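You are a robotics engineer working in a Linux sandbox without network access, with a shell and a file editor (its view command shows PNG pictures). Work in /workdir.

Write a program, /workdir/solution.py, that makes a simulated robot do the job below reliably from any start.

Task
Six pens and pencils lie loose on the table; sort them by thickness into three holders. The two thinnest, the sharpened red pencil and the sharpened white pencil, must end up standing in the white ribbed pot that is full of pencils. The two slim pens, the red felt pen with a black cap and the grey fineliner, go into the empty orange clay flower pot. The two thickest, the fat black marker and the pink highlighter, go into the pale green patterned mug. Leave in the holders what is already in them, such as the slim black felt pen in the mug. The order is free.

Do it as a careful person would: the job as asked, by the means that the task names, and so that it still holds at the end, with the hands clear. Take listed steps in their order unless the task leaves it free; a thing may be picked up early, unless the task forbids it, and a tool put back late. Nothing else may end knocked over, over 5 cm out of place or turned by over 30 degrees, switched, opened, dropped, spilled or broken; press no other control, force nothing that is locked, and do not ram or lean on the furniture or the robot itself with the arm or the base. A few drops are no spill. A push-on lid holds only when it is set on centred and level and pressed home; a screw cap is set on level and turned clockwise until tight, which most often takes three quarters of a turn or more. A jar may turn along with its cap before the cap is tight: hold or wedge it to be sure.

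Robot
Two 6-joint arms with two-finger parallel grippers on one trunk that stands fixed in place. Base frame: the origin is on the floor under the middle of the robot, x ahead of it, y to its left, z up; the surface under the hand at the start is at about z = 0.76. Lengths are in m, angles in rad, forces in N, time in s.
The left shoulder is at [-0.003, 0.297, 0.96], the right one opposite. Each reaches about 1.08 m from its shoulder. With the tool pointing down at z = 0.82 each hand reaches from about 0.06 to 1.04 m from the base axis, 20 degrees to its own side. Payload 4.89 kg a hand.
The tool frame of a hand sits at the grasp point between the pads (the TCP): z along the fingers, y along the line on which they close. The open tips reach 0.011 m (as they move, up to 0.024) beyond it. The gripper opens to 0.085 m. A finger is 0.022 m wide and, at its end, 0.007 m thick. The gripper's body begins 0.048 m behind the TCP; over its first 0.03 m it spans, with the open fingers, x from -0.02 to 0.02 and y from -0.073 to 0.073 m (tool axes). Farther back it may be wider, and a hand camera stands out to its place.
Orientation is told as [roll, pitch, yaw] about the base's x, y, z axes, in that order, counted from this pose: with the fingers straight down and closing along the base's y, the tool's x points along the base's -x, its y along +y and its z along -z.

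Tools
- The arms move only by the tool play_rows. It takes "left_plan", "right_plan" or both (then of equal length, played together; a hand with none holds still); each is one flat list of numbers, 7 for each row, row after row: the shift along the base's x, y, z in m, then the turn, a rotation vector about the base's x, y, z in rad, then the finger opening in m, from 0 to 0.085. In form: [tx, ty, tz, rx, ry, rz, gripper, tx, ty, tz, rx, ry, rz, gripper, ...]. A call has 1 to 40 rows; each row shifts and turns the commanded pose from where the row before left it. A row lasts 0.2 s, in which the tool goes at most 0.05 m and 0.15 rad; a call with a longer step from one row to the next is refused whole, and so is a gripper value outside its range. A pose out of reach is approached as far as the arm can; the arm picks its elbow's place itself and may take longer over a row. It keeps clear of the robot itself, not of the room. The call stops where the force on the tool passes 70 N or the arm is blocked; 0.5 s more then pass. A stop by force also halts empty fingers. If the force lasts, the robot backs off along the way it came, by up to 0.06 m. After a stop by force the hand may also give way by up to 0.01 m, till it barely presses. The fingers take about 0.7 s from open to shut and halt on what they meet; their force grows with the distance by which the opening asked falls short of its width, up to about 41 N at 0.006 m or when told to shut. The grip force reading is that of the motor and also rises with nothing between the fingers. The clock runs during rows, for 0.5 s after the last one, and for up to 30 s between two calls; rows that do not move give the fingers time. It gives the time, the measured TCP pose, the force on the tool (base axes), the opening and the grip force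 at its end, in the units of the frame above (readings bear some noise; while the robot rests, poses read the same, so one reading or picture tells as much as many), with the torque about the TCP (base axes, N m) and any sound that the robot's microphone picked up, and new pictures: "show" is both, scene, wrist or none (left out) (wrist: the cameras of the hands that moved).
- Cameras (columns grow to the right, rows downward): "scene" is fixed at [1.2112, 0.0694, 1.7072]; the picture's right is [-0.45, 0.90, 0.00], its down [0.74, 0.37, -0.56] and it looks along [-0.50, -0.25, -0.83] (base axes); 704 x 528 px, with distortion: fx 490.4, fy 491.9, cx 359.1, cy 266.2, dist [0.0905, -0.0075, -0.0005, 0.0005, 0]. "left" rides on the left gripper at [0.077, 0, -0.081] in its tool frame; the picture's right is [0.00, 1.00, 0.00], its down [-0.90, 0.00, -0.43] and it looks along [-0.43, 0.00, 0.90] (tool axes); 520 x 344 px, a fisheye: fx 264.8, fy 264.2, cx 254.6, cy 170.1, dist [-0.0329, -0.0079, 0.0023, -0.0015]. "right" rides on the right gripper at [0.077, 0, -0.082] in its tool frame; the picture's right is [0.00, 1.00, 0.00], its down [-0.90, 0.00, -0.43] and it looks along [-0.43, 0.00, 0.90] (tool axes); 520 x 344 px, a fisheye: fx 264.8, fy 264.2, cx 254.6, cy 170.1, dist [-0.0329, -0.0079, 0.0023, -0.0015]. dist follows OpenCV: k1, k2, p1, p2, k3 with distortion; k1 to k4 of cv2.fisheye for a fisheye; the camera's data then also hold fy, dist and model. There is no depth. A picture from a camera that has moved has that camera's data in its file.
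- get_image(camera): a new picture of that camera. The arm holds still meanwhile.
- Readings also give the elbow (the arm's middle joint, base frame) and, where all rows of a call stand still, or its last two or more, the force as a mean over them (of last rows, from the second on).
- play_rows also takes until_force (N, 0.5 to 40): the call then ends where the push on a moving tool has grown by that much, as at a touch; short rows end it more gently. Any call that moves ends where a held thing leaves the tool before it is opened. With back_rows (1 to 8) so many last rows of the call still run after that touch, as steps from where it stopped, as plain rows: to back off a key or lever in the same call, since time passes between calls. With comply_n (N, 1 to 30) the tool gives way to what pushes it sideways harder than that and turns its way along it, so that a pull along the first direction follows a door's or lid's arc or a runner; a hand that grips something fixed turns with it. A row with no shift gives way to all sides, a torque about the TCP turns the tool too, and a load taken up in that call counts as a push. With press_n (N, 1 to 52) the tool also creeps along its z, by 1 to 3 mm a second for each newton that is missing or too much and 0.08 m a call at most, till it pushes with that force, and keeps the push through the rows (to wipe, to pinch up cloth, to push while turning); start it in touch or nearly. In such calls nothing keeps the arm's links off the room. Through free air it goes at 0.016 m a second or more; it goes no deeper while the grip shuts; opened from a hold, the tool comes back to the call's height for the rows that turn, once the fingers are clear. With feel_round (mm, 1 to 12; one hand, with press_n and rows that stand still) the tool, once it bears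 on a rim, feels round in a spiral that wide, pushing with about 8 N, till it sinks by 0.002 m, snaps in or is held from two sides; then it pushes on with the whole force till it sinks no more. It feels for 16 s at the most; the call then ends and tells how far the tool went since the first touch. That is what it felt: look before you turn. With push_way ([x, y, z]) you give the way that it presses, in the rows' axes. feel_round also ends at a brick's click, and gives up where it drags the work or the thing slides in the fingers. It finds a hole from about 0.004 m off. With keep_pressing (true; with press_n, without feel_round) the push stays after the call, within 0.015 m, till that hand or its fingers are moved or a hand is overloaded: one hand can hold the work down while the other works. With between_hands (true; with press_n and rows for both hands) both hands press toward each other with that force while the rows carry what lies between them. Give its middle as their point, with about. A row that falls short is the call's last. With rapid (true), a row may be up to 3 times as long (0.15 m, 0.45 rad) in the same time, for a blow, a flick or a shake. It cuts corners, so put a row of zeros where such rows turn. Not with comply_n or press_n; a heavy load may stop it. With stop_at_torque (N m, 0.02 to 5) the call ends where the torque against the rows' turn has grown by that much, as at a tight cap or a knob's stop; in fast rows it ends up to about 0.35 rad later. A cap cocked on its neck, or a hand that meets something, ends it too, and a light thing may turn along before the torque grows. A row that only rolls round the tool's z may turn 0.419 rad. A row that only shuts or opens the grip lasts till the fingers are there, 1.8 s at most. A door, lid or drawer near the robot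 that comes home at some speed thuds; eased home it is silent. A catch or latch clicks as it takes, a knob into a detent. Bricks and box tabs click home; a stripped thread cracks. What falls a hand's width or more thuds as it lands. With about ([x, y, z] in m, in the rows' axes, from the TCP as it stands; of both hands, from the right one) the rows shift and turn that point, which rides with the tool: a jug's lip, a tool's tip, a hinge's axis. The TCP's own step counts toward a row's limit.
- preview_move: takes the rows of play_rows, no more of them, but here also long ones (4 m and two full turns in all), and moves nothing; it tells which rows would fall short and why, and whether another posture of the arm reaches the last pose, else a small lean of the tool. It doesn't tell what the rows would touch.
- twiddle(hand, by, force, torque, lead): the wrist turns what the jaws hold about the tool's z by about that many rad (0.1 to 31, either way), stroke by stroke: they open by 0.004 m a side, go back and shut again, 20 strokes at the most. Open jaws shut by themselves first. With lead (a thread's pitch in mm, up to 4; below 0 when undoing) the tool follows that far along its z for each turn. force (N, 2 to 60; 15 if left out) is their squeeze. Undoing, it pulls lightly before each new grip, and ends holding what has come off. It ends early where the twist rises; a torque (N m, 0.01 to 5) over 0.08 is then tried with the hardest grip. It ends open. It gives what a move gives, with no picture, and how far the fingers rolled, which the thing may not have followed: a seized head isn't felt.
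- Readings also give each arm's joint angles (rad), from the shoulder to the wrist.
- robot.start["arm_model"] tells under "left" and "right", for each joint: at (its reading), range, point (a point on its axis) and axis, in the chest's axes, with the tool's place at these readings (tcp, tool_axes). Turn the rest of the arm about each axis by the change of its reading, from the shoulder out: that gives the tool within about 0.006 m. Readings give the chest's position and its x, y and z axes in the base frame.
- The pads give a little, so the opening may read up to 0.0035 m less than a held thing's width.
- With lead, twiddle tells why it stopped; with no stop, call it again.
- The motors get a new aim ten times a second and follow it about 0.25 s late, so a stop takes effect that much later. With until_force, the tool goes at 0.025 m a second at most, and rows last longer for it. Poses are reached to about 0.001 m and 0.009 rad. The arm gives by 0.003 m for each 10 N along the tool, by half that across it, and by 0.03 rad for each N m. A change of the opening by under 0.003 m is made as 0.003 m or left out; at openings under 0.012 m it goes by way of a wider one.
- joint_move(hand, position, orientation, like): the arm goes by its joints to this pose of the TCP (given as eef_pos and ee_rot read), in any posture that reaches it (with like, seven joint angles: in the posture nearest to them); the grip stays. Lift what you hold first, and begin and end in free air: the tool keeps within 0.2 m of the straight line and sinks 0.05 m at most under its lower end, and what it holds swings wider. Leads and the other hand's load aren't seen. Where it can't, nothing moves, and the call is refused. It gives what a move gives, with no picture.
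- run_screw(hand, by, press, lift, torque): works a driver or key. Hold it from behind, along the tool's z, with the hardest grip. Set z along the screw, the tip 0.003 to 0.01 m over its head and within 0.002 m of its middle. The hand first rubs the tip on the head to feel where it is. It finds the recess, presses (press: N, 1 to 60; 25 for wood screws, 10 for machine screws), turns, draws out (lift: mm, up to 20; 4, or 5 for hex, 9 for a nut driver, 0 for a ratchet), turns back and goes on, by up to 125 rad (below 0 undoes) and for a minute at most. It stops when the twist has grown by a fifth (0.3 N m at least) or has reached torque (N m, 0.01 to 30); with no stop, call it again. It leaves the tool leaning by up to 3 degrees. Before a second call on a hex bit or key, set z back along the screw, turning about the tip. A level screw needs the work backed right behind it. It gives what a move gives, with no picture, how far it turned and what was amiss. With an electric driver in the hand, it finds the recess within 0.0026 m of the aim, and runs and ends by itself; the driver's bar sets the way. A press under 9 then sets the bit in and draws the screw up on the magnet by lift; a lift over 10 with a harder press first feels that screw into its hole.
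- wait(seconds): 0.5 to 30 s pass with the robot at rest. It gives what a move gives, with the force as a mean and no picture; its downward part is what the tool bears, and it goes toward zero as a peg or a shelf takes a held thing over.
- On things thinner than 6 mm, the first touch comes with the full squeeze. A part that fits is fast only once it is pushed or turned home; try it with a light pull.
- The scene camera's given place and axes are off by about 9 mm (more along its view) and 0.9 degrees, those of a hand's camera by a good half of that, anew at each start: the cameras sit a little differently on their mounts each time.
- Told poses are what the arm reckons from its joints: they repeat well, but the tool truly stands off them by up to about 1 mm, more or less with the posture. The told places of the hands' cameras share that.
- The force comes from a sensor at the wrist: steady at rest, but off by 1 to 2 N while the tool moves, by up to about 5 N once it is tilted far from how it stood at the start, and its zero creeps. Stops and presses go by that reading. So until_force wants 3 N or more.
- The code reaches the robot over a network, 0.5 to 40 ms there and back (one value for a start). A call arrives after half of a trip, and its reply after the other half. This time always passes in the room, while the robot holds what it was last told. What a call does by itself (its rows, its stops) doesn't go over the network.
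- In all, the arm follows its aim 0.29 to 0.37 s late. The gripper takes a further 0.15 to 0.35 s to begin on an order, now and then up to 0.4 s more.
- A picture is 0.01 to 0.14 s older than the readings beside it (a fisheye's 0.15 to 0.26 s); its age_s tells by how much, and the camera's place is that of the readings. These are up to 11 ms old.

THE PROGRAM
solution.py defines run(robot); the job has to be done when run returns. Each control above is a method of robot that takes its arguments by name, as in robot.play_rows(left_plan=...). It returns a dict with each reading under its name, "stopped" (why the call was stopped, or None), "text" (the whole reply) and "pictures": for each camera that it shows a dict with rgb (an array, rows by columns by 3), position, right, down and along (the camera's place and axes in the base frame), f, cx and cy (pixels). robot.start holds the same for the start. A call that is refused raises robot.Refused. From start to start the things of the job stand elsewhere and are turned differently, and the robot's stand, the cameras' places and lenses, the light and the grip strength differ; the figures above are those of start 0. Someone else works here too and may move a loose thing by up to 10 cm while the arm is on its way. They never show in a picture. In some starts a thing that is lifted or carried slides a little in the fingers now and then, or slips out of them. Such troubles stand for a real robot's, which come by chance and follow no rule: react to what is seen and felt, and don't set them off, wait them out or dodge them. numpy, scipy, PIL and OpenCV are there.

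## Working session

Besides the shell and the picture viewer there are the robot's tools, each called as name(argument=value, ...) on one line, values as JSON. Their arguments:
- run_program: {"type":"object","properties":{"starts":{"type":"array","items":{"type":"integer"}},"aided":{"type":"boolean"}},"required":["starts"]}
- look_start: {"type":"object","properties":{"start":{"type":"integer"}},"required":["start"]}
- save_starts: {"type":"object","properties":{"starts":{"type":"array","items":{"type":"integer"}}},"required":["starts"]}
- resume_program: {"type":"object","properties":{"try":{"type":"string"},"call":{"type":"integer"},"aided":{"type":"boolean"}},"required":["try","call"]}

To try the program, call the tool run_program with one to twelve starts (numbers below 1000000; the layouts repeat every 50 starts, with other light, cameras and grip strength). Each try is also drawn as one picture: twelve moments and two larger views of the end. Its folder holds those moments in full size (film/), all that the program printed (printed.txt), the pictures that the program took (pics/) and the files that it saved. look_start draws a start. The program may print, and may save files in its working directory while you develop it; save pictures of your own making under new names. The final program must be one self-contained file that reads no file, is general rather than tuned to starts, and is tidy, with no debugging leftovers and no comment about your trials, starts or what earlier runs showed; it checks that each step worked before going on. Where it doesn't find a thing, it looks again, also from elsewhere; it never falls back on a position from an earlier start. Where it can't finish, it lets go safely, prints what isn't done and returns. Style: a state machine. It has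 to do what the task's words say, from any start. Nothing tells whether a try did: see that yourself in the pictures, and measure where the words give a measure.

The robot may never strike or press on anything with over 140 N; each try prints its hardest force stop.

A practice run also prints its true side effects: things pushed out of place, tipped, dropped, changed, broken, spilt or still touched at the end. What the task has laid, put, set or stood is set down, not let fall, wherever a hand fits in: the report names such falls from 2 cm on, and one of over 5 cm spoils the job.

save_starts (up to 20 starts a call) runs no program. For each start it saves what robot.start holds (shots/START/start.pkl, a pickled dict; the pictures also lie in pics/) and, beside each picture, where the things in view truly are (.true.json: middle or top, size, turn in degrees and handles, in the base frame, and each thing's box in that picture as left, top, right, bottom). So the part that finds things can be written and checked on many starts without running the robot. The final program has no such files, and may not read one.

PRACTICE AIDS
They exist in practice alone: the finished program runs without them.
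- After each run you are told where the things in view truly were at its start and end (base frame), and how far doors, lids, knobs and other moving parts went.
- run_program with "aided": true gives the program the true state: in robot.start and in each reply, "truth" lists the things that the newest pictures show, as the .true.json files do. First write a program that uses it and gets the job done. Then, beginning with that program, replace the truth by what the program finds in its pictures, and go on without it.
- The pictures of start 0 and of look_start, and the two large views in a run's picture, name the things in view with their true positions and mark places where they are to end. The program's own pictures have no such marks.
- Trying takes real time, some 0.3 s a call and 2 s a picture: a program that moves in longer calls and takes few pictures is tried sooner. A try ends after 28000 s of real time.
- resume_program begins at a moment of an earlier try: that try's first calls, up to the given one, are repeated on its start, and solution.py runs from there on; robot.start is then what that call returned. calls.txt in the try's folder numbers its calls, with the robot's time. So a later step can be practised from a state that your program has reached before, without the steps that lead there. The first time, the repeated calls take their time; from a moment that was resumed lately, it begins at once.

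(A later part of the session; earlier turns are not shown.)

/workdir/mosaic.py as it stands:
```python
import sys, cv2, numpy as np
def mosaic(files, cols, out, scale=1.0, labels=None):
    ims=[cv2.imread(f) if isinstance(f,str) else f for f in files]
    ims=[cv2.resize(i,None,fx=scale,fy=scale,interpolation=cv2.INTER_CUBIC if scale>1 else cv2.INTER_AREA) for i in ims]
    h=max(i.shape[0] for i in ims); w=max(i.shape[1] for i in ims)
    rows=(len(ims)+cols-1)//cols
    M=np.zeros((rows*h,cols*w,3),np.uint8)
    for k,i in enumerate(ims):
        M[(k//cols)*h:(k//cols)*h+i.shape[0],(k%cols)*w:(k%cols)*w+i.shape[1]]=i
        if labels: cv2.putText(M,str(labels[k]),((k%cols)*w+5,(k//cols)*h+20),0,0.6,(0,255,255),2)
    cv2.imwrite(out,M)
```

```bash
cd /workdir; cat src/a_base.py src/b_arm.py src/c_view.py; cat dev.py
```

```text
"""Sort six loose pens and pencils into three holders.

Each pen is pinched near one end with the hand leaning along it, so that a quarter turn of the
wrist stands it upright. It is then lowered along a free line in its holder until it touches the
floor, and let go. Everything is found in the pictures; run() steps through the states of Job.
"""
from collections import Counter
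from dataclasses import dataclass, field, replace
from itertools import product

import cv2
import numpy as np
from scipy import ndimage
from scipy.optimize import least_squares
from scipy.spatial.transform import Rotation

TABLE_Z = 0.76
UP = np.array([0.0, 0.0, 1.0])
FINGERS_DOWN = np.diag([-1.0, 1.0, -1.0])
SIDE = {"left": 1.0, "right": -1.0}
OTHER = {"left": "right", "right": "left"}
WIDE_OPEN = 0.085


# ---------------------------------------------------------------------------------- geometry

def unit(v):
    v = np.asarray(v, float)
    return v / np.maximum(np.linalg.norm(v, axis=-1, keepdims=True), 1e-12)


def dot(a, b):
    return np.sum(a * b, axis=-1)


def wrap(angle):
    return (angle + np.pi) % (2 * np.pi) - np.pi


def ramp(value, low, high):
    """0 at low, 1 at high, linear in between; low may lie above high."""
    return np.clip((value - low) / (high - low), 0.0, 1.0)


def heading(angle):
    angle = np.asarray(angle, float)
    return np.stack([np.cos(angle), np.sin(angle), np.zeros_like(angle)], -1)


def leaning(azimuth, tilt):
    """Unit vector that is tilted from straight up toward an azimuth."""
    tilt = np.asarray(tilt, float)[..., None]
    return heading(azimuth) * np.sin(tilt) + UP * np.cos(tilt)


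def on_table(xy, height=0.0):
    xy = np.asarray(xy, float)[..., :2]
    return np.concatenate([xy, np.broadcast_to(TABLE_Z + height, xy.shape[:-1])[..., None]], -1)


def grid(xs, ys):
    return np.stack(np.meshgrid(xs, ys, indexing="ij"), -1)


@dataclass
class Pose:
    """Place and axes of a tool; both may carry a leading dimension of several poses."""
    p: np.ndarray
    R: np.ndarray

    @staticmethod
    def of(position, euler):
        return Pose(np.array(position, float), Rotation.from_euler("xyz", euler).as_matrix() @ FINGERS_DOWN)

    @staticmethod
    def stack(poses):
        return Pose(np.array([q.p for q in poses]), np.array([q.R for q in poses]))

    def __getitem__(self, index):
        return Pose(self.p[index], self.R[index])

    def shifted(self, by):
        p = self.p + by
        return Pose(p, np.broadcast_to(self.R, p.shape[:-1] + (3, 3)))

    def carry(self, points):
        """Points of the tool frame, in the base frame."""
        return self.p[..., None, :] + points @ np.swapaxes(self.R, -1, -2)

    def tilt_and_twist(self):
        axis = np.cross(-UP, self.R[:, 2])
        tilt = unit(axis) * np.arctan2(np.linalg.norm(axis), -self.R[2, 2])
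        level = Rotation.from_rotvec(-tilt).as_matrix() @ self.R @ FINGERS_DOWN
        return tilt, np.arctan2(level[1, 0], level[0, 0])


# ---------------------------------------------------------------------------------- the arms

FINGERTIP_CORNER = np.array([-0.011, 0.0, 0.024])
LENS = np.array([0.077, 0.0, -0.081])
LENS_AXES = np.array([[0.0, 1.0, 0.0], [-0.902, 0.0, -0.431], [-0.431, 0.0, 0.902]]).T


def hand_balls(opening):
    """The hand as balls in the tool frame: rows of x, y, z and radius."""
    half = opening / 2
    finger = [(x, half + 0.005, z, 0.005) for x in (-0.007, 0.007) for z in (0.019, 0.008)]
    finger += [(x, half + 0.009, z, 0.008) for x in (-0.005, 0.005) for z in (0.004, -0.008)]
    finger += [(0.0, half + 0.012, -0.024, 0.015), (0.0, half + 0.026, -0.036, 0.014),
               (0.0, 0.6 * half + 0.037, -0.056, 0.016), (0.0, 0.056, -0.080, 0.018),
               (0.0, 0.5 * half + 0.010, -0.056, 0.020), (0.0, 0.042, -0.098, 0.024)]
    finger = np.array(finger)
    body = [(0.0, 0.0, z, 0.041) for z in (-0.108, -0.14, -0.175, -0.21)]
    camera = [(0.084, 0.0, -0.094, 0.028), (0.052, 0.0, -0.112, 0.022)]
    return np.vstack([finger, finger * [1, -1, 1, 1], body, camera])


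class Arm:
    """Closed-form kinematics of one arm, in the posture family that it starts in."""

    def __init__(self, model, chest):
        joints = [0, 1, 3, 4, 5, 6]
        points = np.array(model["point"])[joints] + chest
        axes = np.array(model["axis"])[joints]
        tool = Pose(np.array(model["tcp"]) + chest, np.array(model["tool_axes"]).T)
        normal, along = axes[1], tool.R[:, 2]

        def in_plane(v):
            return np.linalg.norm(v - normal * (v @ normal))

        self.limits = np.array(model["range"])[joints]
        self.base = points[0]
        self.upper, self.fore = in_plane(points[2] - points[1]), in_plane(points[3] - points[2])
        self.hand = (tool.p - points[4]) @ along
        wrist = tool.p - self.hand * along
        self.offset, self.link = (wrist - self.base) @ normal, in_plane(wrist - points[3])
        self.signs = np.sign([axes[0] @ UP, 1.0, axes[2] @ normal, axes[3] @ normal,
                              axes[4] @ np.cross(along, normal), axes[5] @ along])
        self.zero = np.zeros(6)
        self.zero = np.array(model["at"])[joints] - self.solve(Pose.stack([tool]))[0][0]

    def solve(self, poses):
        """For each pose: joint angles, the slack to the nearest limit (rad) and balls round the links."""
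        along = poses.R[:, :, 2]
        wrist = poses.p - self.hand * along
        out = wrist - self.base
        swing = np.arctan2(out[:, 1], out[:, 0])
        swing -= np.arcsin(np.clip(self.offset / np.hypot(out[:, 0], out[:, 1]), -1, 1))
        ahead = heading(swing)
        normal = np.cross(UP, ahead)
        link = unit(np.cross(along, normal))
        knuckle = wrist - self.link * link
        fore_end = knuckle - self.offset * normal
        reach, rise = dot(fore_end - self.base, ahead), fore_end[:, 2] - self.base[2]
        bend = (reach ** 2 + rise ** 2 - self.upper ** 2 - self.fore ** 2) / (2 * self.upper * self.fore)
        elbow = np.arccos(np.clip(bend, -1, 1))
        shoulder = np.arctan2(reach, rise) - np.arctan2(self.fore * np.sin(elbow),
                                                        self.upper + self.fore * np.cos(elbow))
        pitch = np.arctan2(-link[:, 2], dot(link, ahead))
        sideways = np.arcsin(np.clip(dot(along, normal), -1, 1))
        roll = np.arctan2(dot(poses.R[:, :, 1], link), -dot(poses.R[:, :, 0], link))
        angles = self.zero + self.signs * np.stack(
            [swing, shoulder, elbow, pitch - shoulder - elbow, sideways, roll], 1)
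        slack = np.minimum(angles - self.limits[:, 0], self.limits[:, 1] - angles).min(1)
        slack = np.minimum.reduce([slack, elbow - 0.22, 1.25 - np.abs(sideways)])
        elbow_at = self.base + self.upper * leaning(swing, shoulder)
        centres = [wrist, wrist - 0.03 * along, (wrist + knuckle) / 2, knuckle, knuckle - 0.03 * link,
                   (knuckle + fore_end) / 2]
        centres += [fore_end + share * (elbow_at - fore_end) for share in (0.0, 0.2, 0.4, 0.7, 1.0)]
        return angles, slack, np.stack(centres, 1)

    def line(self, start, end, shares):
        """Poses along a straight move; the hand twists the way round that its last joint allows."""
        (tilt0, twist0), (tilt1, twist1) = start.tilt_and_twist(), end.tilt_and_twist()
        change = np.diff(self.solve(Pose.stack([start, end]))[0], axis=0)[0] * self.signs
        twist = change[0] - change[5]
        twist += wrap(twist1 - twist0 - twist)
        s = np.asarray(shares)[:, None]
        turn = Rotation.from_rotvec(tilt0 + s * (tilt1 - tilt0)) * Rotation.from_rotvec((twist0 + s * twist) * UP)
        return Pose(start.p + s * (end.p - start.p), turn.as_matrix() @ FINGERS_DOWN)

    def steps(self, start, end, stride, turn=0.14):
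        """The same line cut into steps of at most that length and turn, the start included."""
        probe = self.line(start, end, np.linspace(0, 1, 9))
        count = max(np.linalg.norm(end.p - start.p) / stride,
                    8 * np.linalg.norm(turns_between(probe), axis=1).max() / turn)
        return self.line(start, end, np.linspace(0, 1, int(count) + 2))


def turns_between(poses):
    return Rotation.from_matrix(poses.R[1:] @ np.swapaxes(poses.R[:-1], 1, 2)).as_rotvec()


LINK_RADIUS = 0.055
NO_LOAD = np.zeros((0, 4))


def column_gap(points, radii, columns):
    """Gap of balls to the nearest of some upright cylinders, given as x, y, radius and top."""
    gap = np.full(points.shape[:-1], 1.0)
    for x, y, radius, top in columns:
        side, above = np.hypot(points[..., 0] - x, points[..., 1] - y) - radius, points[..., 2] - top
        outside = np.hypot(np.maximum(side, 0), np.maximum(above, 0))
        gap = np.minimum(gap, outside + np.minimum(np.maximum(side, above), 0) - radii)
    return gap


class Blocked(Exception):
    """A move has no free way, or did not arrive."""


class Body:
    """Moves the robot and keeps its latest readings."""

    def __init__(self, robot):
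        self.robot = robot
        self.reading = robot.start
        chest = np.array(robot.start["chest position"])
        self.arms = {hand: Arm(robot.start["arm_model"][hand], chest) for hand in SIDE}
        self.opening = {hand: WIDE_OPEN for hand in SIDE}
        self.load = {hand: NO_LOAD for hand in SIDE}
        self.own_columns = [(*arm.base[:2], 0.09, arm.base[2] + 0.07) for arm in self.arms.values()]
        self.own_columns.append((chest[0], chest[1], 0.06, 2.0))

    def pose(self, hand):
        return Pose.of(self.reading[hand + "_eef_pos"], self.reading[hand + "_ee_rot"])

    def width(self, hand):
        return self.reading[hand + "_width"]

    def balls(self, hand, poses, opening=None, load=None):
        """Centres and radii of hand, load and links at the poses, and the joints' slack."""
        opening = self.width(hand) if opening is None else opening
        shape = np.vstack([hand_balls(opening), self.load[hand] if load is None else load])
        _, slack, links = self.arms[hand].solve(poses)
        centres = np.concatenate([poses.carry(shape[:, :3]), links], 1)
        return centres, np.r_[shape[:, 3], np.full(links.shape[1], LINK_RADIUS)], slack

    def clearance(self, hand, poses, columns, opening=None, load=None, table=True):
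        """The smallest gap to the room at each pose; -1 where the arm does not reach it."""
        centres, radii, slack = self.balls(hand, poses, opening, load)
        gap = column_gap(centres, radii, columns).min(1)
        gap = np.minimum(gap, column_gap(centres[:, :-4], radii[:-4], self.own_columns).min(1))
        if table:
            gap = np.minimum(gap, (centres[..., 2] - radii).min(1) - TABLE_Z)
        return np.where(slack > 0.015, gap, -1.0)

    def gap_to_other_arm(self, hand, poses):
        centres, radii, _ = self.balls(hand, poses)
        others, other_radii, _ = self.balls(OTHER[hand], Pose.stack([self.pose(OTHER[hand])]))
        apart = np.linalg.norm(centres[:, ::3, None] - others[0, ::2], axis=-1)
        return (apart - radii[::3, None] - other_radii[::2]).min((1, 2)) - 0.04

    def route(self, hand, goal, columns):
        """Corners of the shortest of a few ways to the goal that stays clear; None if there is none."""
        arm, start = self.arms[hand], self.pose(hand)
        ends = self.clearance(hand, Pose.stack([start, goal]), columns)
        if ends[1] < -0.5:
            return None
        home = arm.base + 0.45 * unit((start.p + goal.p) / 2 * [1, 1, 0] - arm.base * [1, 1, 0])
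        ways = [[goal]]
        for rise in (0.0, 0.05, 0.1, 0.16, 0.24):
            level = max(start.p[2], goal.p[2]) + rise
            first, last = (q.shifted(UP * (level - q.p[2])) for q in (start, goal))
            inner = [Pose(np.r_[home[:2], level], q.R) for q in (start, goal)]
            ways += [[first, goal], [last, goal], [first, last, goal], [inner[1], goal], [inner[0], goal],
                     [first, inner[1], last, goal], [first, *inner, last, goal], [*inner, goal]]
        ways.sort(key=lambda way: sum(np.linalg.norm(b.p - a.p) + 0.02 for a, b in zip([start] + way, way)))
        for margin, way in product((0.04, 0.015), ways):
            legs = [arm.steps(a, b, 0.025, 0.1) for a, b in zip([start] + way, way)]
            poses = Pose(np.concatenate([leg.p for leg in legs]), np.concatenate([leg.R for leg in legs]))
            gone = np.cumsum(np.r_[0, np.linalg.norm(np.diff(poses.p, axis=0), axis=1)])
            wanted = np.minimum.reduce([np.full(len(gone), margin), ends[0] - 0.003 + 0.3 * gone,
                                        ends[1] - 0.003 + 0.3 * (gone[-1] - gone)])
            if (self.clearance(hand, poses, columns) >= wanted).all() \
                    and (self.gap_to_other_arm(hand, poses[1:]) > 0).all():
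                return way
        return None

    def rows(self, hand, way, stride):
        legs = [self.arms[hand].steps(a, b, stride) for a, b in zip(way, way[1:])]
        return np.vstack([np.c_[np.diff(leg.p, axis=0), turns_between(leg)] for leg in legs])

    def play(self, hand, rows, **options):
        """Plays rows of shifts and turns; tells whether all of them ran."""
        rows = np.c_[rows, np.full(len(rows), self.opening[hand])]
        for part in np.array_split(rows, -(-len(rows) // 40)):
            self.reading = self.robot.play_rows(**{hand + "_plan": part.ravel().tolist()}, **options)
            if self.reading["stopped"]:
                return False
        return True

    def move(self, hand, way, stride=0.045):
        """Goes through the poses and comes to rest at the last one."""
        ran = self.play(hand, np.vstack([self.rows(hand, [self.pose(hand)] + way, stride), np.zeros((1, 6))]))
        here = self.pose(hand)
        turn = np.linalg.norm(turns_between(Pose.stack([here, way[-1]])))
        if not ran or np.linalg.norm(here.p - way[-1].p) > 0.012 or turn > 0.08:
            raise Blocked(self.reading["stopped"] or "the arm fell short")

    def travel(self, hand, goal, columns, stride=0.045):
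        way = self.route(hand, goal, columns)
        if way is None:
            raise Blocked("no free way")
        self.move(hand, way, stride)

    def feel(self, hand, target, way, past):
        """Creeps along a direction to a pose, and a little past it, until the tool meets something.

        Gives how far short of the pose it was stopped, or None if it met nothing.
        """
        near, end = target.shifted(-0.006 * way), target.shifted(past * way)
        rows = np.vstack([self.rows(hand, [self.pose(hand), near], 0.005), self.rows(hand, [near, end], 0.0015)])
        if self.play(hand, rows, until_force=3.0):
            return None
        return (target.p - self.pose(hand).p) @ way

    def set_fingers(self, hand, opening):
        self.opening[hand] = float(np.clip(opening, 0.0, WIDE_OPEN))
        self.play(hand, np.zeros((1, 6)))


# ---------------------------------------------------------------------------------- pictures

@dataclass
class Camera:
    """What is learnt about a hand camera: its error on the mount, and the table's tint in it."""
    mount: np.ndarray = field(default_factory=lambda: np.zeros(6))
    tint: np.ndarray = field(default_factory=lambda: np.zeros(2))


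class View:
    """One picture of a hand camera, with the geometry to look things up in it."""

    def __init__(self, picture, opening, camera, load=()):
        self.rgb = np.asarray(picture["rgb"], np.float32)
        self.picture, self.opening, self.load = picture, opening, load
        self.focal = np.array([picture["f"], picture["fy"]])
        self.centre = np.array([picture["cx"], picture["cy"]])
        self.dist = np.asarray(picture["dist"], float)
        self.told = Pose(np.asarray(picture["position"], float),
                         np.stack([picture[axis] for axis in ("right", "down", "along")], 1))
        self.tool = Pose(self.told.p - self.told.R @ LENS_AXES.T @ LENS, self.told.R @ LENS_AXES.T)
        self.remount(camera.mount)
        self.usable = self.unobstructed()
        red, green, blue = np.moveaxis(np.log(cv2.GaussianBlur(self.rgb, (0, 0), 0.6) + 8), 2, 0)
        rows, cols = self.usable.shape
        spots = self.ground(grid(np.arange(0, cols, 4), np.arange(0, rows, 4)).swapaxes(0, 1))
        table = (self.usable[::4, ::4] > 0) & (np.abs(spots[..., :2] - [0.7, 0.0]) < [0.5, 0.8]).all(-1)
        level = np.percentile(green[::4, ::4][table] if table.sum() > 200 else green, 65)
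        self.table_pixels = self.rgb[::4, ::4][table & (np.abs(green[::4, ::4] - level) < 0.25)]
        # Log brightness, red over green and blue over green, each counted from the table's.
        self.shades = np.stack([green - level, red - green - camera.tint[0], blue - green - camera.tint[1]],
                               -1).astype(np.float32)

    def remount(self, mount):
        self.origin = self.told.p + self.told.R @ mount[:3]
        self.axes = self.told.R @ Rotation.from_rotvec(mount[3:]).as_matrix()

    def fisheye_radius(self, angle):
        return angle * np.polyval([*self.dist[3::-1], 1.0], angle ** 2)

    def project(self, points):
        """Pixels of points of the base frame; far outside for those out of the camera's sight."""
        local = (points - self.origin) @ self.axes
        off = np.hypot(local[..., 0], local[..., 1])
        angle = np.arctan2(off, local[..., 2])
        flat = local[..., :2] * (self.fisheye_radius(angle) / np.maximum(off, 1e-9))[..., None]
        return np.where((angle < 1.35)[..., None], flat * self.focal + self.centre, -1e4)

    def rays(self, pixels):
        """Directions in the base frame that a hand camera sees at these pixels."""
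        flat = (pixels - self.centre) / self.focal
        angles = np.linspace(0, 1.35, 300)
        angle = np.interp(np.linalg.norm(flat, axis=-1), self.fisheye_radius(angles), angles)[..., None]
        return np.concatenate([unit(flat) * np.sin(angle), np.cos(angle)], -1) @ self.axes.T

    def ground(self, pixels, height=0.0):
        rays = self.rays(pixels)
        return self.origin + rays * ((TABLE_Z + height - self.origin[2]) / np.minimum(rays[..., 2:], -1e-3))

    def unobstructed(self):
        """1 for pixels that show the room; 0 for the lens's dark corners, the fingers and their load."""
        rows, cols = self.rgb.shape[:2]
        v, u = np.mgrid[:rows, :cols]
        mask = ((np.hypot(u - self.centre[0], v - self.centre[1]) < self.focal[0]) & (v < 0.9 * rows))
        mask = mask.astype(np.uint8)
        half = self.opening / 2
        tip = 0.024 - 0.013 * (self.opening / WIDE_OPEN) ** 2
        sections = [(tip + 0.002, half - 0.001, half + 0.016), (tip - 0.04, half - 0.001, half + 0.022),
                    (tip - 0.052, half - 0.004, half + 0.042), (-0.075, 0.5 * half - 0.004, 0.085)]
        solids = [[(x, side * y, z) for z, *ys in pair for y in ys for x in (-0.015, 0.015)]
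                  for side, pair in product((-1, 1), zip(sections, sections[1:]))]
        solids += [[ball[:3] + (ball[3] + 0.003) * step for step in np.r_[np.eye(3), -np.eye(3)]]
                   for ball in self.load]
        for corners in solids:
            outline = self.project(self.tool.carry(np.array(corners)))
            cv2.fillConvexPoly(mask, cv2.convexHull(outline[outline[:, 0] > -1e3].astype(np.int32)), 0)
        return mask.astype(np.float32)

    def sample(self, image, points):
        """Values of a layer of this picture where the points are seen; 0 outside it."""
        pixels = self.project(points).astype(np.float32).reshape(-1, 2)
        padded = np.resize(pixels, (-(-len(pixels) // 1024), 1024, 2))
        values = cv2.remap(image, padded, None, cv2.INTER_LINEAR).reshape(-1, *image.shape[2:])
        return values[:len(pixels)].reshape(points.shape[:-1] + image.shape[2:])

    def frames(self, points):
        """Which points fall inside the picture, whatever hides them."""
        return (np.abs(self.project(points) - self.centre) < self.centre - 3).all(-1)

    def sees(self, points, columns=()):
        """Which points are in the picture and not hidden by one of the upright cylinders."""
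        seen = self.sample(self.usable, points) > 0.99
        ray = self.origin - points
        for x, y, radius, top in columns:
            to_axis = np.array([x, y]) - points[..., :2]
            share = dot(to_axis, ray[..., :2]) / np.maximum(dot(ray[..., :2], ray[..., :2]), 1e-9)
            share = np.clip(share, 0.0, np.clip((top - points[..., 2]) / ray[..., 2], 0.0, 1.0))
            seen &= np.linalg.norm(to_axis - share[..., None] * ray[..., :2], axis=-1) > radius
        return seen

    def footprint(self, points):
        """About how many metres of the table one pixel covers at these points."""
        ray = points - self.origin
        length = np.linalg.norm(ray, axis=-1)
        return length / self.focal[0] / np.sqrt(np.abs(ray[..., 2]) / length)


def match_table_marks(views, cell=0.0015, patch=10, search=11):
    """Finds marks on the table in pairs of views: rows of both views' numbers and both pixels."""
    origins = np.array([view.origin[:2] for view in views])
    low, high = origins.min(0) - 0.25, origins.max(0) + 0.35
    points = on_table(grid(np.arange(low[0], high[0], cell), np.arange(low[1], high[1], cell)))
    maps = []
    for view in views:
        grey = view.sample(view.rgb.mean(2), points)
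        sharp = view.sees(points) & (view.footprint(points) < 2.2 * cell)
        inner = cv2.erode(sharp.astype(np.uint8), np.ones((2 * (patch + search) + 3,) * 2, np.uint8),
                          borderValue=0)
        maps.append((cv2.GaussianBlur(grey, (0, 0), 1.0) - cv2.GaussianBlur(grey, (0, 0), 8.0), inner))
    found = []
    for a, b in product(range(len(views)), repeat=2):
        if a >= b:
            continue
        marks = cv2.goodFeaturesToTrack(np.clip(maps[a][0], -25, 25), 120, 0.01, 12,
                                        mask=maps[a][1] & maps[b][1], blockSize=9)
        for j, i in [] if marks is None else marks[:, 0].astype(int):
            wide = patch + search
            fit = cv2.matchTemplate(maps[b][0][i - wide:i + wide + 1, j - wide:j + wide + 1],
                                    maps[a][0][i - patch:i + patch + 1, j - patch:j + patch + 1],
                                    cv2.TM_CCOEFF_NORMED)
            r, c = np.unravel_index(fit.argmax(), fit.shape)
            if fit[r, c] > 0.7 and 0 < min(r, c) and max(r, c) < 2 * search:
                shift = np.array([r + peak_offset(fit[r - 1:r + 2, c]), c + peak_offset(fit[r, c - 1:c + 2])])
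                other = points[i, j] + np.r_[(shift - search) * cell, 0.0]
                found.append([a, b, *views[a].project(points[i, j]), *views[b].project(other)])
    return np.array(found).reshape(-1, 6)


def peak_offset(three):
    return 0.5 * (three[0] - three[2]) / min(three[0] - 2 * three[1] + three[2], -1e-9)


def finger_edges(opening):
    """Points, in the tool frame, on the edges that the open fingers show against the table."""
    y = opening / 2 - 0.0004
    edge = [(0.0098, y + out, 0.0085) for out in (0.002, 0.005)] + [(x, y, 0.0085) for x in (0.007, 0.0, -0.007)]
    edge = np.array(edge + [(-0.0098, y, z) for z in (0.003, -0.008, -0.019)])
    return np.vstack([edge, edge * [1, -1, 1]])


def calibrate(views):
    """Finds a camera's shift and turn on its mount: its views must agree on the table, and fit the fingers."""
    pairs = match_table_marks(views)
    spread = np.array([0.003, 0.003, 0.007, 0.006, 0.006, 0.006])
    fingers = np.max([view.shades[..., 0] for view in views], 0) < -0.39
    off_edge = ndimage.distance_transform_edt(~fingers) - ndimage.distance_transform_edt(fingers)
    off_edge = ndimage.gaussian_filter(off_edge - 0.5 * np.sign(off_edge), 1.0)

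    def residuals(scaled, noise, trust):
        spots = np.zeros((2, len(pairs), 2))
        for number, view in enumerate(views):
            view.remount(scaled * spread)
            for side in (0, 1):
                rows = pairs[:, side] == number
                spots[side, rows] = view.ground(pairs[rows, 2 + 2 * side:4 + 2 * side])[:, :2]
        apart = (spots[0] - spots[1]).ravel() / noise
        edges = views[0].project(views[0].tool.carry(finger_edges(views[0].opening)))
        return np.r_[0.5 * np.sign(apart) * np.sqrt(np.log1p(apart ** 2)), scaled,
                     trust * np.arcsinh(ndimage.map_coordinates(off_edge, edges.T[::-1], order=1))]

    scaled = np.zeros(6)
    for stage in ((0.003, 0.0), (0.0015, 1.0), (0.0008, 2.0)):
        scaled = least_squares(residuals, scaled, args=stage).x
    table = np.concatenate([view.table_pixels for view in views])
    table = np.log(table[table.max(1) <= max(250, np.percentile(table.max(1), 5))] + 8)
    return Camera(scaled * spread, np.median(table[:, ::2] - table[:, 1:2], axis=0))

import pickle, glob, numpy as np, cv2, time, sys, types
np.set_printoptions(precision=4,suppress=True,linewidth=170)
def load(*parts):
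    m=types.ModuleType('sol'); sys.modules['sol']=m
    src=''.join(open(f).read() for f in sorted(glob.glob('/workdir/src/[a-h]_*.py')))
    open('/tmp/sol.py','w').write(src)
    exec(compile(src,'/tmp/sol.py','exec'),m.__dict__); return m
S=load()
LOGS=sorted(glob.glob('/workdir/runs/00[67]_start*/log.pkl'),key=lambda f:int(f.split('start')[1].split('/')[0]))
def getlog(f): return pickle.load(open(f,'rb'))
def num(f): return int(f.split('start')[1].split('/')[0])
from mosaic import mosaic
import os
MOUNTS=pickle.load(open('/workdir/cams.pkl','rb')) if os.path.exists('/workdir/cams.pkl') else {}
LEN={'pencil with a red lead':.176,'pencil with a white lead':.133,'highlighter':.094,'marker':.126,'fineliner':.12,'felt pen':.12}
def truepen(s,name):
    import json
    for c in ['scene','left','right']:
        for t in json.load(open(f'/workdir/shots/{s}/pics/000_{c}.true.json'))['things']:
            if t['name']==name and t['centre'][2]<0.78:
                if 'pencil' in name: a=S.heading(np.radians(t['yaw'])); c=np.array(t['centre'])
                else: a=S.heading(np.radians(t['yaw']+90)); c=np.array(t['centre'])-a*(LEN[name]-t['size'][2])/2
                return c,a
def trueholders(s):
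    from truth import truth
    T=truth(s); t=T['mug with a seedling pattern']; st=np.array(T['round wooden stand']['centre'][:2])
    return {'mug':np.array(t['centre'][:2])-0.018*S.heading(np.radians(t['yaw']))[:2],'clay':np.array(T['new clay pot']['centre'][:2]),'pot':st+[-0.036,0.241],'plant':st}
def views(f,pred):
    return [S.View(e['pic'],e['width'],S.Camera(*MOUNTS[num(f),e['hand']])) for e in getlog(f) if e['hand']!='scene' and pred(e)]
PEN={'pencil with a red lead':5,'pencil with a white lead':4,'highlighter':0,'marker':1,'fineliner':2,'felt pen':3}

def stands(s):
    H=trueholders(s); return {S.MUG:H['mug'],S.CLAY_POT:H['clay'],S.PENCIL_POT:H['pot'],S.PLANT:H['plant']}
def blinds(st): return [(*xy,k.body[0],.76+k.body[1]) for k,xy in st.items()]
def columns(st,but=None): return [(*xy,r,.76+h) for k,xy in st.items() if k is not but for r,h in k.outline]
class Fake:
    def __init__(self,s): self.start=pickle.load(open(f'/workdir/shots/{s}/start.pkl','rb'))
class Run:
    def __init__(self,d):
        self.d=d; D=pickle.load(open(d+'/dev.pkl','rb')); self.looks,self.calls,self.cams=D['looks'],D['calls'],D['cams']; self.s=int(d.split('start')[1])
        for e,f in zip(self.looks,[f for f in sorted(glob.glob(d+'/pics/*.png'),key=lambda f:int(os.path.basename(f).split('_')[0])) if '/000_' not in f]): e['file']=f
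    def view(self,e,load=True):
        p=dict(e['pic']); p['rgb']=cv2.imread(e['file'])[...,::-1].copy()
        return S.View(p,e['width'],S.Camera(*self.cams[e['hand']]),e['load'] if load else ())
    def stands(self,e): return {k:e['stands'][k.name] for k in (S.PLANT,S.MUG,S.CLAY_POT,S.PENCIL_POT) if k.name in e['stands']}
BYNAME={p.name:p for p in S.PENS}
def runs(pat): return [Run(d) for d in sorted(glob.glob('/workdir/runs/'+pat)) if os.path.exists(d+'/dev.pkl')]
def bgr(v): return np.ascontiguousarray(v.picture['rgb'][...,::-1])
RECAL=pickle.load(open('/workdir/recal.pkl','rb')) if os.path.exists('/workdir/recal.pkl') and not os.environ.get('OLDCAL') else {}
_runs=runs
def runs(pat):
    out=_runs(pat)
    for R in out:
        for h in R.cams: R.cams[h]=RECAL.get((R.d,h),R.cams[h])
    return out
```

```bash
cd /workdir; cat src/d_things.py src/e_contents.py 
```

```text
# ---------------------------------------------------------------------------------- the things

def colour(name, shades):
    """How far, from 0 to 1, table-relative shades look like a named colour."""
    light, red, blue = np.moveaxis(shades, -1, 0)
    neutral = ramp(np.abs(red + 0.06), 0.35, 0.18) * ramp(np.abs(blue - 0.08), 0.22, 0.1)
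    purple = blue / np.maximum(red, 0.1)
    if name == "pink":
        return ramp(red, 0.3, 0.6) * ramp(purple, 0.35, 0.5)
    if name == "red":
        return ramp(red, 0.3, 0.6) * ramp(purple, 0.45, 0.3) * ramp(purple, -0.2, -0.02)
    if name == "black":
        return ramp(light, -0.65, -1.05) * neutral
    if name == "grey":
        return ramp(light, -0.25, -0.5) * ramp(light, -1.5, -1.15) * neutral
    if name == "white":
        return ramp(light, -0.4, -0.2) * ramp(blue - red, -0.04, 0.05) * ramp(blue - red, 0.45, 0.3)
    if name == "yellow":
        return ramp(blue, -0.12, -0.35) * ramp(light, -0.55, -0.3) * ramp(red, 0.45, 0.3)
    if name == "clay":
        return ramp(red, 0.3, 0.5) * ramp(blue, -0.05, -0.2)
    if name == "pale green":
        shaded = ramp(light, -0.05, -0.2) * ramp(light, -1.4, -1.0)
        return shaded * ramp(red + blue, -0.03, -0.08) * ramp(np.abs(blue - 0.04), 0.15, 0.08)
    if name == "leaf green":
        return ramp(red, -0.12, -0.22) * ramp(red, -0.9, -0.6) * ramp(blue, -0.1, -0.25) * ramp(light, -0.3, -0.6)
    if name == "pencils":
        olive = ramp(blue, -0.1, -0.25) * ramp(red, 0.15, 0.05) * ramp(light, -0.4, -0.7)
        return ramp(light, -0.5, -0.9) * ramp(red, 0.25, 0.1) * ramp(cv2.blur(olive, (35, 35)), 0.01, 0.06)
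    raise KeyError(name)


# Weights on the shades by which a colour stands out from the table; 1 is a clear difference.
DARKER = (-1.6, 0.0, 0.0)
CONTRAST = {"white": (4.5, 0.0, 4.5), "yellow": (0.0, 0.0, -5.0), "grey": (-2.5, 0.0, 0.0)}
FLOOR_HEIGHT = 0.007


@dataclass(frozen=True)
class Stand:
    """An upright thing on the table; a holder also has a rim. Heights count from the table."""
    name: str
    colour: str
    profile: tuple          # (height, radius) where it shows its colour
    body: tuple             # (radius, height) of the cylinder that hides what lies behind it
    outline: tuple          # (radius, height) of cylinders that hold it and all that sticks out of it
    rim: float = 0.0        # height of the opening
    inner: float = 0.0      # radii of the opening, of the rim's outside and of the flat floor
    outer: float = 0.0
    floor: float = 0.0

    @property
    def top(self):
        return max(height for _, height in self.outline)

    def room(self, height):
        """Inner radius at a height."""
        return np.interp(height, [FLOOR_HEIGHT, self.rim], [self.floor, self.inner])

    def wall_gap(self, offsets):
        """Distance to the wall, and to a handle wherever that may be, from points counted from its foot."""
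        radius, height = np.hypot(offsets[..., 0], offsets[..., 1]), offsets[..., 2]
        inward = self.room(height) - radius
        return np.minimum(*(np.hypot(np.maximum(np.maximum(inward, radius - wide), 0), np.maximum(height - high, 0))
                            for wide, high in ((self.outer, self.rim), self.outline[0])))

    def shows(self, xy, points, eye):
        """Which points in or over the holder are not hidden from the eye by its wall."""
        rise = np.maximum(TABLE_Z + self.rim - points[..., 2:], 0.0)
        crossing = points + (eye - points) * rise / np.maximum(eye[2] - points[..., 2:], 1e-3)
        return (rise[..., 0] == 0) | (np.linalg.norm(crossing[..., :2] - xy, axis=-1) < self.inner - 0.002)


PLANT = Stand("potted plant", "leaf green", ((0.15, 0.05), (0.18, 0.055)), (0.09, 0.2), ((0.135, 0.06), (0.12, 0.27)))
PENCIL_POT = Stand("white ribbed pot", "pencils", ((0.07, 0.048), (0.085, 0.05)), (0.055, 0.13),
                   ((0.056, 0.08), (0.095, 0.185)), rim=0.079, inner=0.050, outer=0.055, floor=0.043)
CLAY_POT = Stand("clay pot", "clay", ((0.015, 0.034), (0.055, 0.044), (0.095, 0.055)), (0.048, 0.1),
                 ((0.057, 0.1), (0.062, 0.13)), rim=0.099, inner=0.047, outer=0.0555, floor=0.025)
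MUG = Stand("mug", "pale green", ((0.06, 0.044), (0.085, 0.044), (0.098, 0.044)), (0.046, 0.1),
            ((0.084, 0.088), (0.06, 0.135)), rim=0.098, inner=0.040, outer=0.045, floor=0.030)


@dataclass(frozen=True)
class Pen:
    """A pen's axis points to its barrel's end, or to a pencil's point."""
    name: str
    length: float
    radius: float
    bands: tuple            # (from, to, colour), measured along the axis from the middle
    tails: tuple            # how far from the end to pinch: at the axis's far end, at its near end
    holder: Stand
    sharpened: bool = False


PENS = (
    Pen("pink highlighter", 0.095, 0.0077, ((-0.047, 0.047, "pink"),), (0.012, 0.012), MUG),
    Pen("black marker", 0.127, 0.0072, ((-0.063, 0.063, "black"),), (0.02, 0.02), MUG),
    Pen("grey fineliner", 0.120, 0.0042, ((-0.060, 0.060, "grey"),), (0.018, 0.018), CLAY_POT),
    Pen("red felt pen", 0.121, 0.0045, ((-0.060, -0.027, "black"), (-0.024, 0.060, "red")), (0.018, 0.018),
        CLAY_POT),
    Pen("white pencil", 0.133, 0.0035, ((-0.066, -0.055, "yellow"), (-0.052, 0.050, "white")), (0.024, 0.016),
        PENCIL_POT, True),
    Pen("red pencil", 0.176, 0.0035, ((-0.069, 0.070, "red"),), (0.032, 0.03), PENCIL_POT, True),
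)


@dataclass
class Lying:
    """A pen on the table: its middle, the azimuth of its axis, and how well it matched (0 to 1)."""
    xy: np.ndarray
    azimuth: float
    score: float

    def close_to(self, other):
        return np.linalg.norm(self.xy - other.xy) < 0.012 and abs(wrap(self.azimuth - other.azimuth)) < 0.08


# ---------------------------------------------------------------------------------- finding the stands

def stand_scores(stand, views, places):
    """For each place: how well the stand's colour fills its silhouette there and stops at its edge."""
    total, weight = np.zeros(len(places)), np.full(len(places), 1.0)
    for view in views:
        paint = cv2.blur(colour(stand.colour, view.shades).astype(np.float32), (3, 3))
        away = unit(on_table(places) * [1, 1, 0] - view.origin * [1, 1, 0])
        across = np.cross(UP, away)
        foot, (high, top) = stand.profile[0][1], stand.profile[-1]
        inside = [on_table(places, h) + k * r * across for h, r in stand.profile for k in (-0.7, 0.0, 0.7)]
        inside += [on_table(places, high) + k * top * away for k in (-0.7, 0.7)]
        outside = [on_table(places, h) + k * r * across for h, r in stand.profile for k in (-1.5, 1.5)]
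        outside += [on_table(places, high) + 1.6 * top * away, on_table(places) - 1.6 * foot * away]
        inside, outside = np.array(inside), np.array(outside)
        share = view.sees(inside).all(0) * np.minimum(1.0, (0.002 / view.footprint(inside[0])) ** 2)
        total += share * (view.sample(paint, inside).mean(0) - view.sample(paint, outside).mean(0))
        weight += share
    return total / weight


def rim_scores(holder, views, places):
    """For each place: the share of the holder's rim that shows there as an edge of the right kind."""
    spokes = heading(np.linspace(0, 2 * np.pi, 72, endpoint=False))
    middle = on_table(places, holder.rim)[:, None]
    total, count = np.zeros(len(places)), 20.0
    for view in views:
        def ring(radius):
            return view.sample(view.shades, middle + radius * spokes)
        seen = view.sees(middle + holder.outer * spokes)
        if not seen.any():
            continue
        step = max(0.002, 1.5 * view.footprint(middle[0, 0]))
        rise = ring(holder.inner + step) - ring(holder.inner - step)
        if holder is CLAY_POT:
            fall = ring(holder.outer - step) - ring(holder.outer + step)
            edge = (ramp(fall[..., 1], 0.0, 0.5) + ramp(rise[..., 0], 0.0, 0.4)) / 2
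        else:
            edge = np.sqrt(ramp(rise[..., 0], 0.02, 0.4 if holder is MUG else 0.9))
        total, count = total + (edge * seen).sum(1), count + seen.sum(1)
    return total / count


def fit_rim(holder, views, near, within=0.03):
    """The middle of the holder's rim close to a point, and how much of the rim is seen there."""
    for span, step in ((within, 0.002), (0.002, 0.0005)):
        offsets = np.arange(-span, span + step / 2, step)
        places = near + grid(offsets, offsets).reshape(-1, 2)
        scores = rim_scores(holder, views, places)
        near = places[scores.argmax()]
    return near, scores.max()


def find_stand(stand, views, taken, near=None):
    """The likeliest place of a stand, by its colour and its rim; on the whole table or near a point."""
    places = grid(np.arange(0.3, 1.2, 0.01), np.arange(-0.8, 0.8, 0.01)).reshape(-1, 2)
    if near is not None:
        places = places[np.linalg.norm(places - near, axis=1) < 0.15]
    for other, xy in taken.items():
        if other is not stand:
            places = places[np.linalg.norm(places - xy, axis=1) > other.body[0] + 0.035]
    scores, found = stand_scores(stand, views, places), []
    while len(found) < 5 and len(scores) and scores.max() > 0.05:
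        guess = places[scores.argmax()]
        xy, rim = fit_rim(stand, views, guess, 0.024) if stand.rim else (guess, 1.0)
        found.append((scores.max() * rim ** 2, *xy))
        scores = np.where(np.linalg.norm(places - guess, axis=1) < 0.06, 0.0, scores)
    return np.array(max(found)[1:]) if found else None


# ---------------------------------------------------------------------------------- finding the pens

def band_evidence(view, pen, name, middles, across):
    """How far the points lie on a stripe of this colour and of the pen's width."""
    blur = view.footprint(middles.reshape(-1, 3)[0])
    flank = pen.radius + 0.0015 + 1.2 * blur
    core = max(pen.radius - 0.0015 - blur, 0.0005)
    left, right, beyond_left, beyond_right = (view.sample(view.shades, middles + k * across)
                                              for k in (core, -core, flank, -flank))
    way = CONTRAST.get(name, DARKER)
    rise = np.minimum((left - beyond_left) @ way, (right - beyond_right) @ way)
    return np.clip(rise, 0, 1) * colour(name, (left + right) / 2)


def pen_scores(pen, views, blinds, xy, azimuth):
    """For each guess at a lying pen: how well all of its bands show, without running on past their ends."""
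    along = heading(azimuth)
    across = np.cross(UP, along)[:, None]

    def shown(stations, name):
        points = on_table(xy, pen.radius)[:, None] + stations[:, None] * along[:, None]
        total, weight, seen = 0.0, 1e-9, False
        for view in views:
            visible = view.sees(points, blinds)
            share = visible * view.footprint(points) ** -4 * 1e-12
            total, weight = total + share * band_evidence(view, pen, name, points, across), weight + share
            seen = seen | visible
        return np.where(seen, total / weight, 0.4)

    parts = []
    for start, end, name in pen.bands:
        evidence = shown(np.arange(start + 0.001, end, 0.003), name)
        parts += [part.mean(1) for part in np.array_split(evidence, int((end - start) / 0.04) + 1, axis=1)]
    score = 1 / np.mean(1 / (np.array(parts) + 0.02), 0)
    for end, way, name in ((pen.bands[0][0], -1, pen.bands[0][2]), (pen.bands[-1][1], 1, pen.bands[-1][2])):
        score = score * (1 - 0.5 * shown(end + way * np.arange(0.003, 0.016, 0.003), name).mean(1))
    return score


def fit_pen(pen, views, blinds, guess):
    """Refines a guess at a lying pen by a shrinking search on the sharpest views of it."""
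    place = on_table(guess.xy)
    ends = place + np.array([[-0.4], [0.0], [0.4]]) * pen.length * heading(guess.azimuth)
    views = sorted((v for v in views if v.sees(ends, blinds).any()), key=lambda v: v.footprint(place))[:3]
    if not views:
        return Lying(guess.xy, guess.azimuth, 0.0)
    moves = np.array(list(product(range(-2, 3), repeat=3)), float)
    for scale in (1.0, 0.5, 0.25):
        along = heading(guess.azimuth)[:2]
        xy = guess.xy + scale * (0.004 * moves[:, :1] * along + 0.0012 * moves[:, 1:2] * [-along[1], along[0]])
        azimuth = guess.azimuth + scale * 0.02 * moves[:, 2]
        scores = pen_scores(pen, views, blinds, xy, azimuth)
        best = scores > scores.max() - 0.01
        guess = Lying(xy[best].mean(0), azimuth[best].mean(), scores.max())
    return guess


class TableMap:
    """A box of the table seen from above, each spot taken from the view that shows it sharpest."""
    CELL = 0.002

    def __init__(self, views, blinds, low=(0.2, -0.85), high=(1.25, 0.85)):
        self.views, self.blinds, self.low = views, blinds, np.array(low)
        self.points = on_table(grid(*(np.arange(a, b, self.CELL) for a, b in zip(low, high))), 0.004)
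        rows, cols = self.points.shape[:2]
        coarse = self.points[::4, ::4]
        sharpness = np.array([ndimage.binary_erosion(view.sees(coarse, blinds), border_value=1)
                              / view.footprint(coarse) for view in views])
        best = np.where(sharpness.max(0) > 0, sharpness.argmax(0), -1).repeat(4, 0).repeat(4, 1)[:rows, :cols]
        self.shades = np.zeros((rows, cols, 3), np.float32)
        for number in np.unique(best[best >= 0]):
            self.shades[best == number] = views[number].sample(views[number].shades, self.points[best == number])
        self.seen = best >= 0
        if self.seen.any():
            self.shades = self.shades[tuple(ndimage.distance_transform_edt(~self.seen, return_indices=True)[1])]

    def at(self, layer, xy, outside=0.0):
        cells = ((xy - self.low) / self.CELL).astype(np.float32)
        return cv2.remap(layer, cells[..., 1], cells[..., 0], cv2.INTER_LINEAR, borderValue=outside)

    def stripes(self, name, radius):
        """Where the table has a narrow stripe of this colour."""
        size = 2 * int((radius + 0.004) / self.CELL) + 3
        shades = cv2.GaussianBlur(self.shades, (0, 0), max(radius - 0.0035, 0.0005) / self.CELL)
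        standing_out = shades @ np.array(CONTRAST.get(name, DARKER), np.float32)
        padded = np.pad(standing_out, size, mode="edge")
        ridge = cv2.morphologyEx(padded, cv2.MORPH_TOPHAT, np.ones((size, size), np.uint8))[size:-size, size:-size]
        return (colour(name, shades) * ramp(ridge, 0.15, 0.9) * np.where(self.seen, 1.0, 0.4)).astype(np.float32)

    def guesses(self, pen):
        """A few rough places of a pen: lines through its most telling colour, scored along its bands."""
        maps = {name: self.stripes(name, pen.radius) for _, _, name in pen.bands}
        start, end, name = pen.bands[0] if pen.bands[0][2] == "yellow" else pen.bands[-1]
        smooth = cv2.GaussianBlur(maps[name], (0, 0), 1.0)
        peaks = (smooth == cv2.dilate(smooth, np.ones((9, 9), np.uint8))) & (smooth > 0.12)
        seeds = self.points[peaks][np.argsort(-smooth[peaks])[:300], :2]
        azimuths, stations = np.radians(np.arange(0, 360, 2.0)), np.arange(-pen.length, pen.length, self.CELL)
        lines, shifts = heading(azimuths)[:, None, :2] * stations[:, None], np.arange(start, end, self.CELL)
        found = []
        for seed in seeds:
            fit = 1.0
            for a, b, band in pen.bands:
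                sums = np.cumsum(self.at(maps[band], seed + lines), 1)
                first, last = (np.searchsorted(stations[:-1], edge - shifts) for edge in (a, b))
                fit = fit * (sums[:, last] - sums[:, first]) / (last - first)
            i, k = np.unravel_index(fit.argmax(), fit.shape)
            found.append(Lying(seed - shifts[k] * heading(azimuths[i])[:2], azimuths[i], fit[i, k]))
        distinct = []
        for guess in sorted(found, key=lambda g: -g.score):
            if guess.score > 0.05 and all(np.linalg.norm(guess.xy - g.xy) > 0.03 for g in distinct):
                distinct.append(guess)
        return distinct[:8]

    def wood_ahead(self, pen, lying):
        """How much more like bare wood a pencil looks at the far end of its axis than at the near one."""
        ends = lying.xy + np.outer([1, -1], (pen.length / 2 - 0.011) * heading(lying.azimuth)[:2])
        wood = self.at(np.where(self.seen, self.shades[..., 1] - self.shades[..., 2], np.nan), ends[None])[0]
        return np.nan_to_num(wood[0] - wood[1])

    def find(self, pen, least, before=None):
        """Where the pen lies, or None; one that looks alike both ways keeps the heading that it had before."""
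        guesses = self.guesses(pen) + ([before] if before else [])
        best = max((fit_pen(pen, self.views, self.blinds, guess) for guess in guesses),
                   key=lambda fit: fit.score, default=None)
        if best is None or best.score < least:
            return None
        if len(pen.bands) == 1:
            agreement = 0.1 * np.cos(best.azimuth - before.azimuth) if before else 0.0
            if agreement + pen.sharpened * self.wood_ahead(pen, best) < 0:
                best.azimuth += np.pi
        return best

    def free_space(self, pen=None, lying=None):
        """A layer with the distance to the nearest dark or coloured thing, this pen left out."""
        light, red, blue = np.moveaxis(self.shades, -1, 0)
        thing = self.seen & ((light < -0.55) | (np.abs(red) > 0.3) | (np.abs(blue) > 0.3))
        if pen is not None:
            offsets, along = self.points[..., :2] - lying.xy, heading(lying.azimuth)[:2]
            nearest = np.clip(offsets @ along, -pen.length / 2, pen.length / 2)[..., None] * along
            thing &= np.linalg.norm(offsets - nearest, axis=-1) > pen.radius + 0.008
        thing = cv2.morphologyEx(thing.astype(np.uint8), cv2.MORPH_OPEN, np.ones((2, 2), np.uint8))
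        return np.minimum(cv2.distanceTransform(1 - thing, cv2.DIST_L2, 5) * self.CELL, 1.0)


# ---------------------------------------------------------------------------------- inside a holder

def disc(size):
    return cv2.getStructuringElement(cv2.MORPH_ELLIPSE, (size, size))


def clutter(view, holder):
    """How far each pixel shows a pen, not the plain table or the holder's plain wall."""
    light, red, blue = cv2.split(cv2.GaussianBlur(view.shades, (0, 0), 0.7))
    tinted = np.maximum(ramp(np.abs(blue - 0.01), 0.07, 0.15), ramp(np.abs(red + 0.03), 0.12, 0.2))
    if holder is CLAY_POT:
        tinted = np.minimum(tinted, 1 - colour("clay", view.shades))
    size, faintest = (27, 0.16) if holder is MUG else (15, 0.3)
    ridge = np.maximum(*(cv2.morphologyEx(light, kind, disc(size)) for kind in (cv2.MORPH_BLACKHAT, cv2.MORPH_TOPHAT)))
    shown = np.max([tinted, ramp(ridge / faintest, 1.0, 1.8), ramp(light, -1.8, -2.1)], 0)
    return cv2.morphologyEx(shown.astype(np.float32), cv2.MORPH_CLOSE, disc(5))


def standing_lines(holder, spacing, tilts):
    """Feet all over a holder's floor, each with every lean at these tilts (degrees): the feet and the axes."""
    across = np.arange(-holder.floor, holder.floor, spacing)
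    feet = grid(across, across).reshape(-1, 2)
    feet = feet[np.linalg.norm(feet, axis=1) < holder.floor]
    ups = np.concatenate([leaning(np.linspace(0, 2 * np.pi, 6 + int(1.3 * tilt), endpoint=False), np.radians(tilt))
                          for tilt in tilts])
    return np.repeat(np.c_[feet, np.full(len(feet), FLOOR_HEIGHT)], len(ups), 0), np.tile(ups, (len(feet), 1))


class Contents:
    """What stands in a holder, as cells that look filled from all sides. Points count from its foot."""
    CELL = 0.0025
    SPAN, HEIGHT = 0.11, 0.21

    def __init__(self, holder, xy, views, before=None):
        across = np.arange(-self.SPAN, self.SPAN, self.CELL)
        self.cells = np.stack(np.meshgrid(across, across, np.arange(0, self.HEIGHT, self.CELL), indexing="ij"), -1)
        radius, height = np.hypot(self.cells[..., 0], self.cells[..., 1]), self.cells[..., 2]
        possible = (radius < holder.room(height) + np.maximum(height - holder.rim, 0)) & (height < holder.top)
        possible &= radius < holder.outline[-1][0]
        points = self.cells[possible] + on_table(xy)
        total, count = 0.0, 0
        for view in views:
            visible = view.sees(points) & holder.shows(xy, points, view.origin)
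            total = total + visible * np.log(0.02 + 0.98 * view.sample(clutter(view, holder), points))
            count = count + visible
        self.filled = np.zeros(possible.shape)
        self.filled[possible] = np.where(count > 0, np.exp(1.2 * total / np.maximum(count, 1)), 0.2)
        solid = ndimage.gaussian_filter(self.filled, 0.8) > 0.5
        self.distance = ndimage.distance_transform_edt(~solid, self.CELL) if solid.any() else 1 + self.filled
        # A pen that was put in may be brushed, unlike those that were there: what is new counts half.
        self.added = self.filled - (self if before is None else before).filled
        self.crowding = ndimage.gaussian_filter(self.filled - 0.5 * self.added, 0.004 / self.CELL)

    def at(self, layer, points):
        cells = (points + [self.SPAN, self.SPAN, 0.0]) / self.CELL
        return ndimage.map_coordinates(layer, np.moveaxis(cells, -1, 0), order=1, mode="nearest")

    def felt_at(self, point):
        """Notes that a pen's tip met something here."""
        self.crowding += 3.0 * np.exp(-0.5 * np.sum(((self.cells - point) / 0.006) ** 2, -1))

    def newcomer(self, pen):
        """How clearly, from 0 to 1, something new and as long as the pen stands in the holder."""
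        feet, ups = standing_lines(pen.holder, 0.004, range(0, 51, 3))
        lines = feet[:, None] + ups[:, None] * np.linspace(0.3, 0.9, 12)[:, None] * pen.length
        return self.at(self.added, lines).mean(1).max()
```

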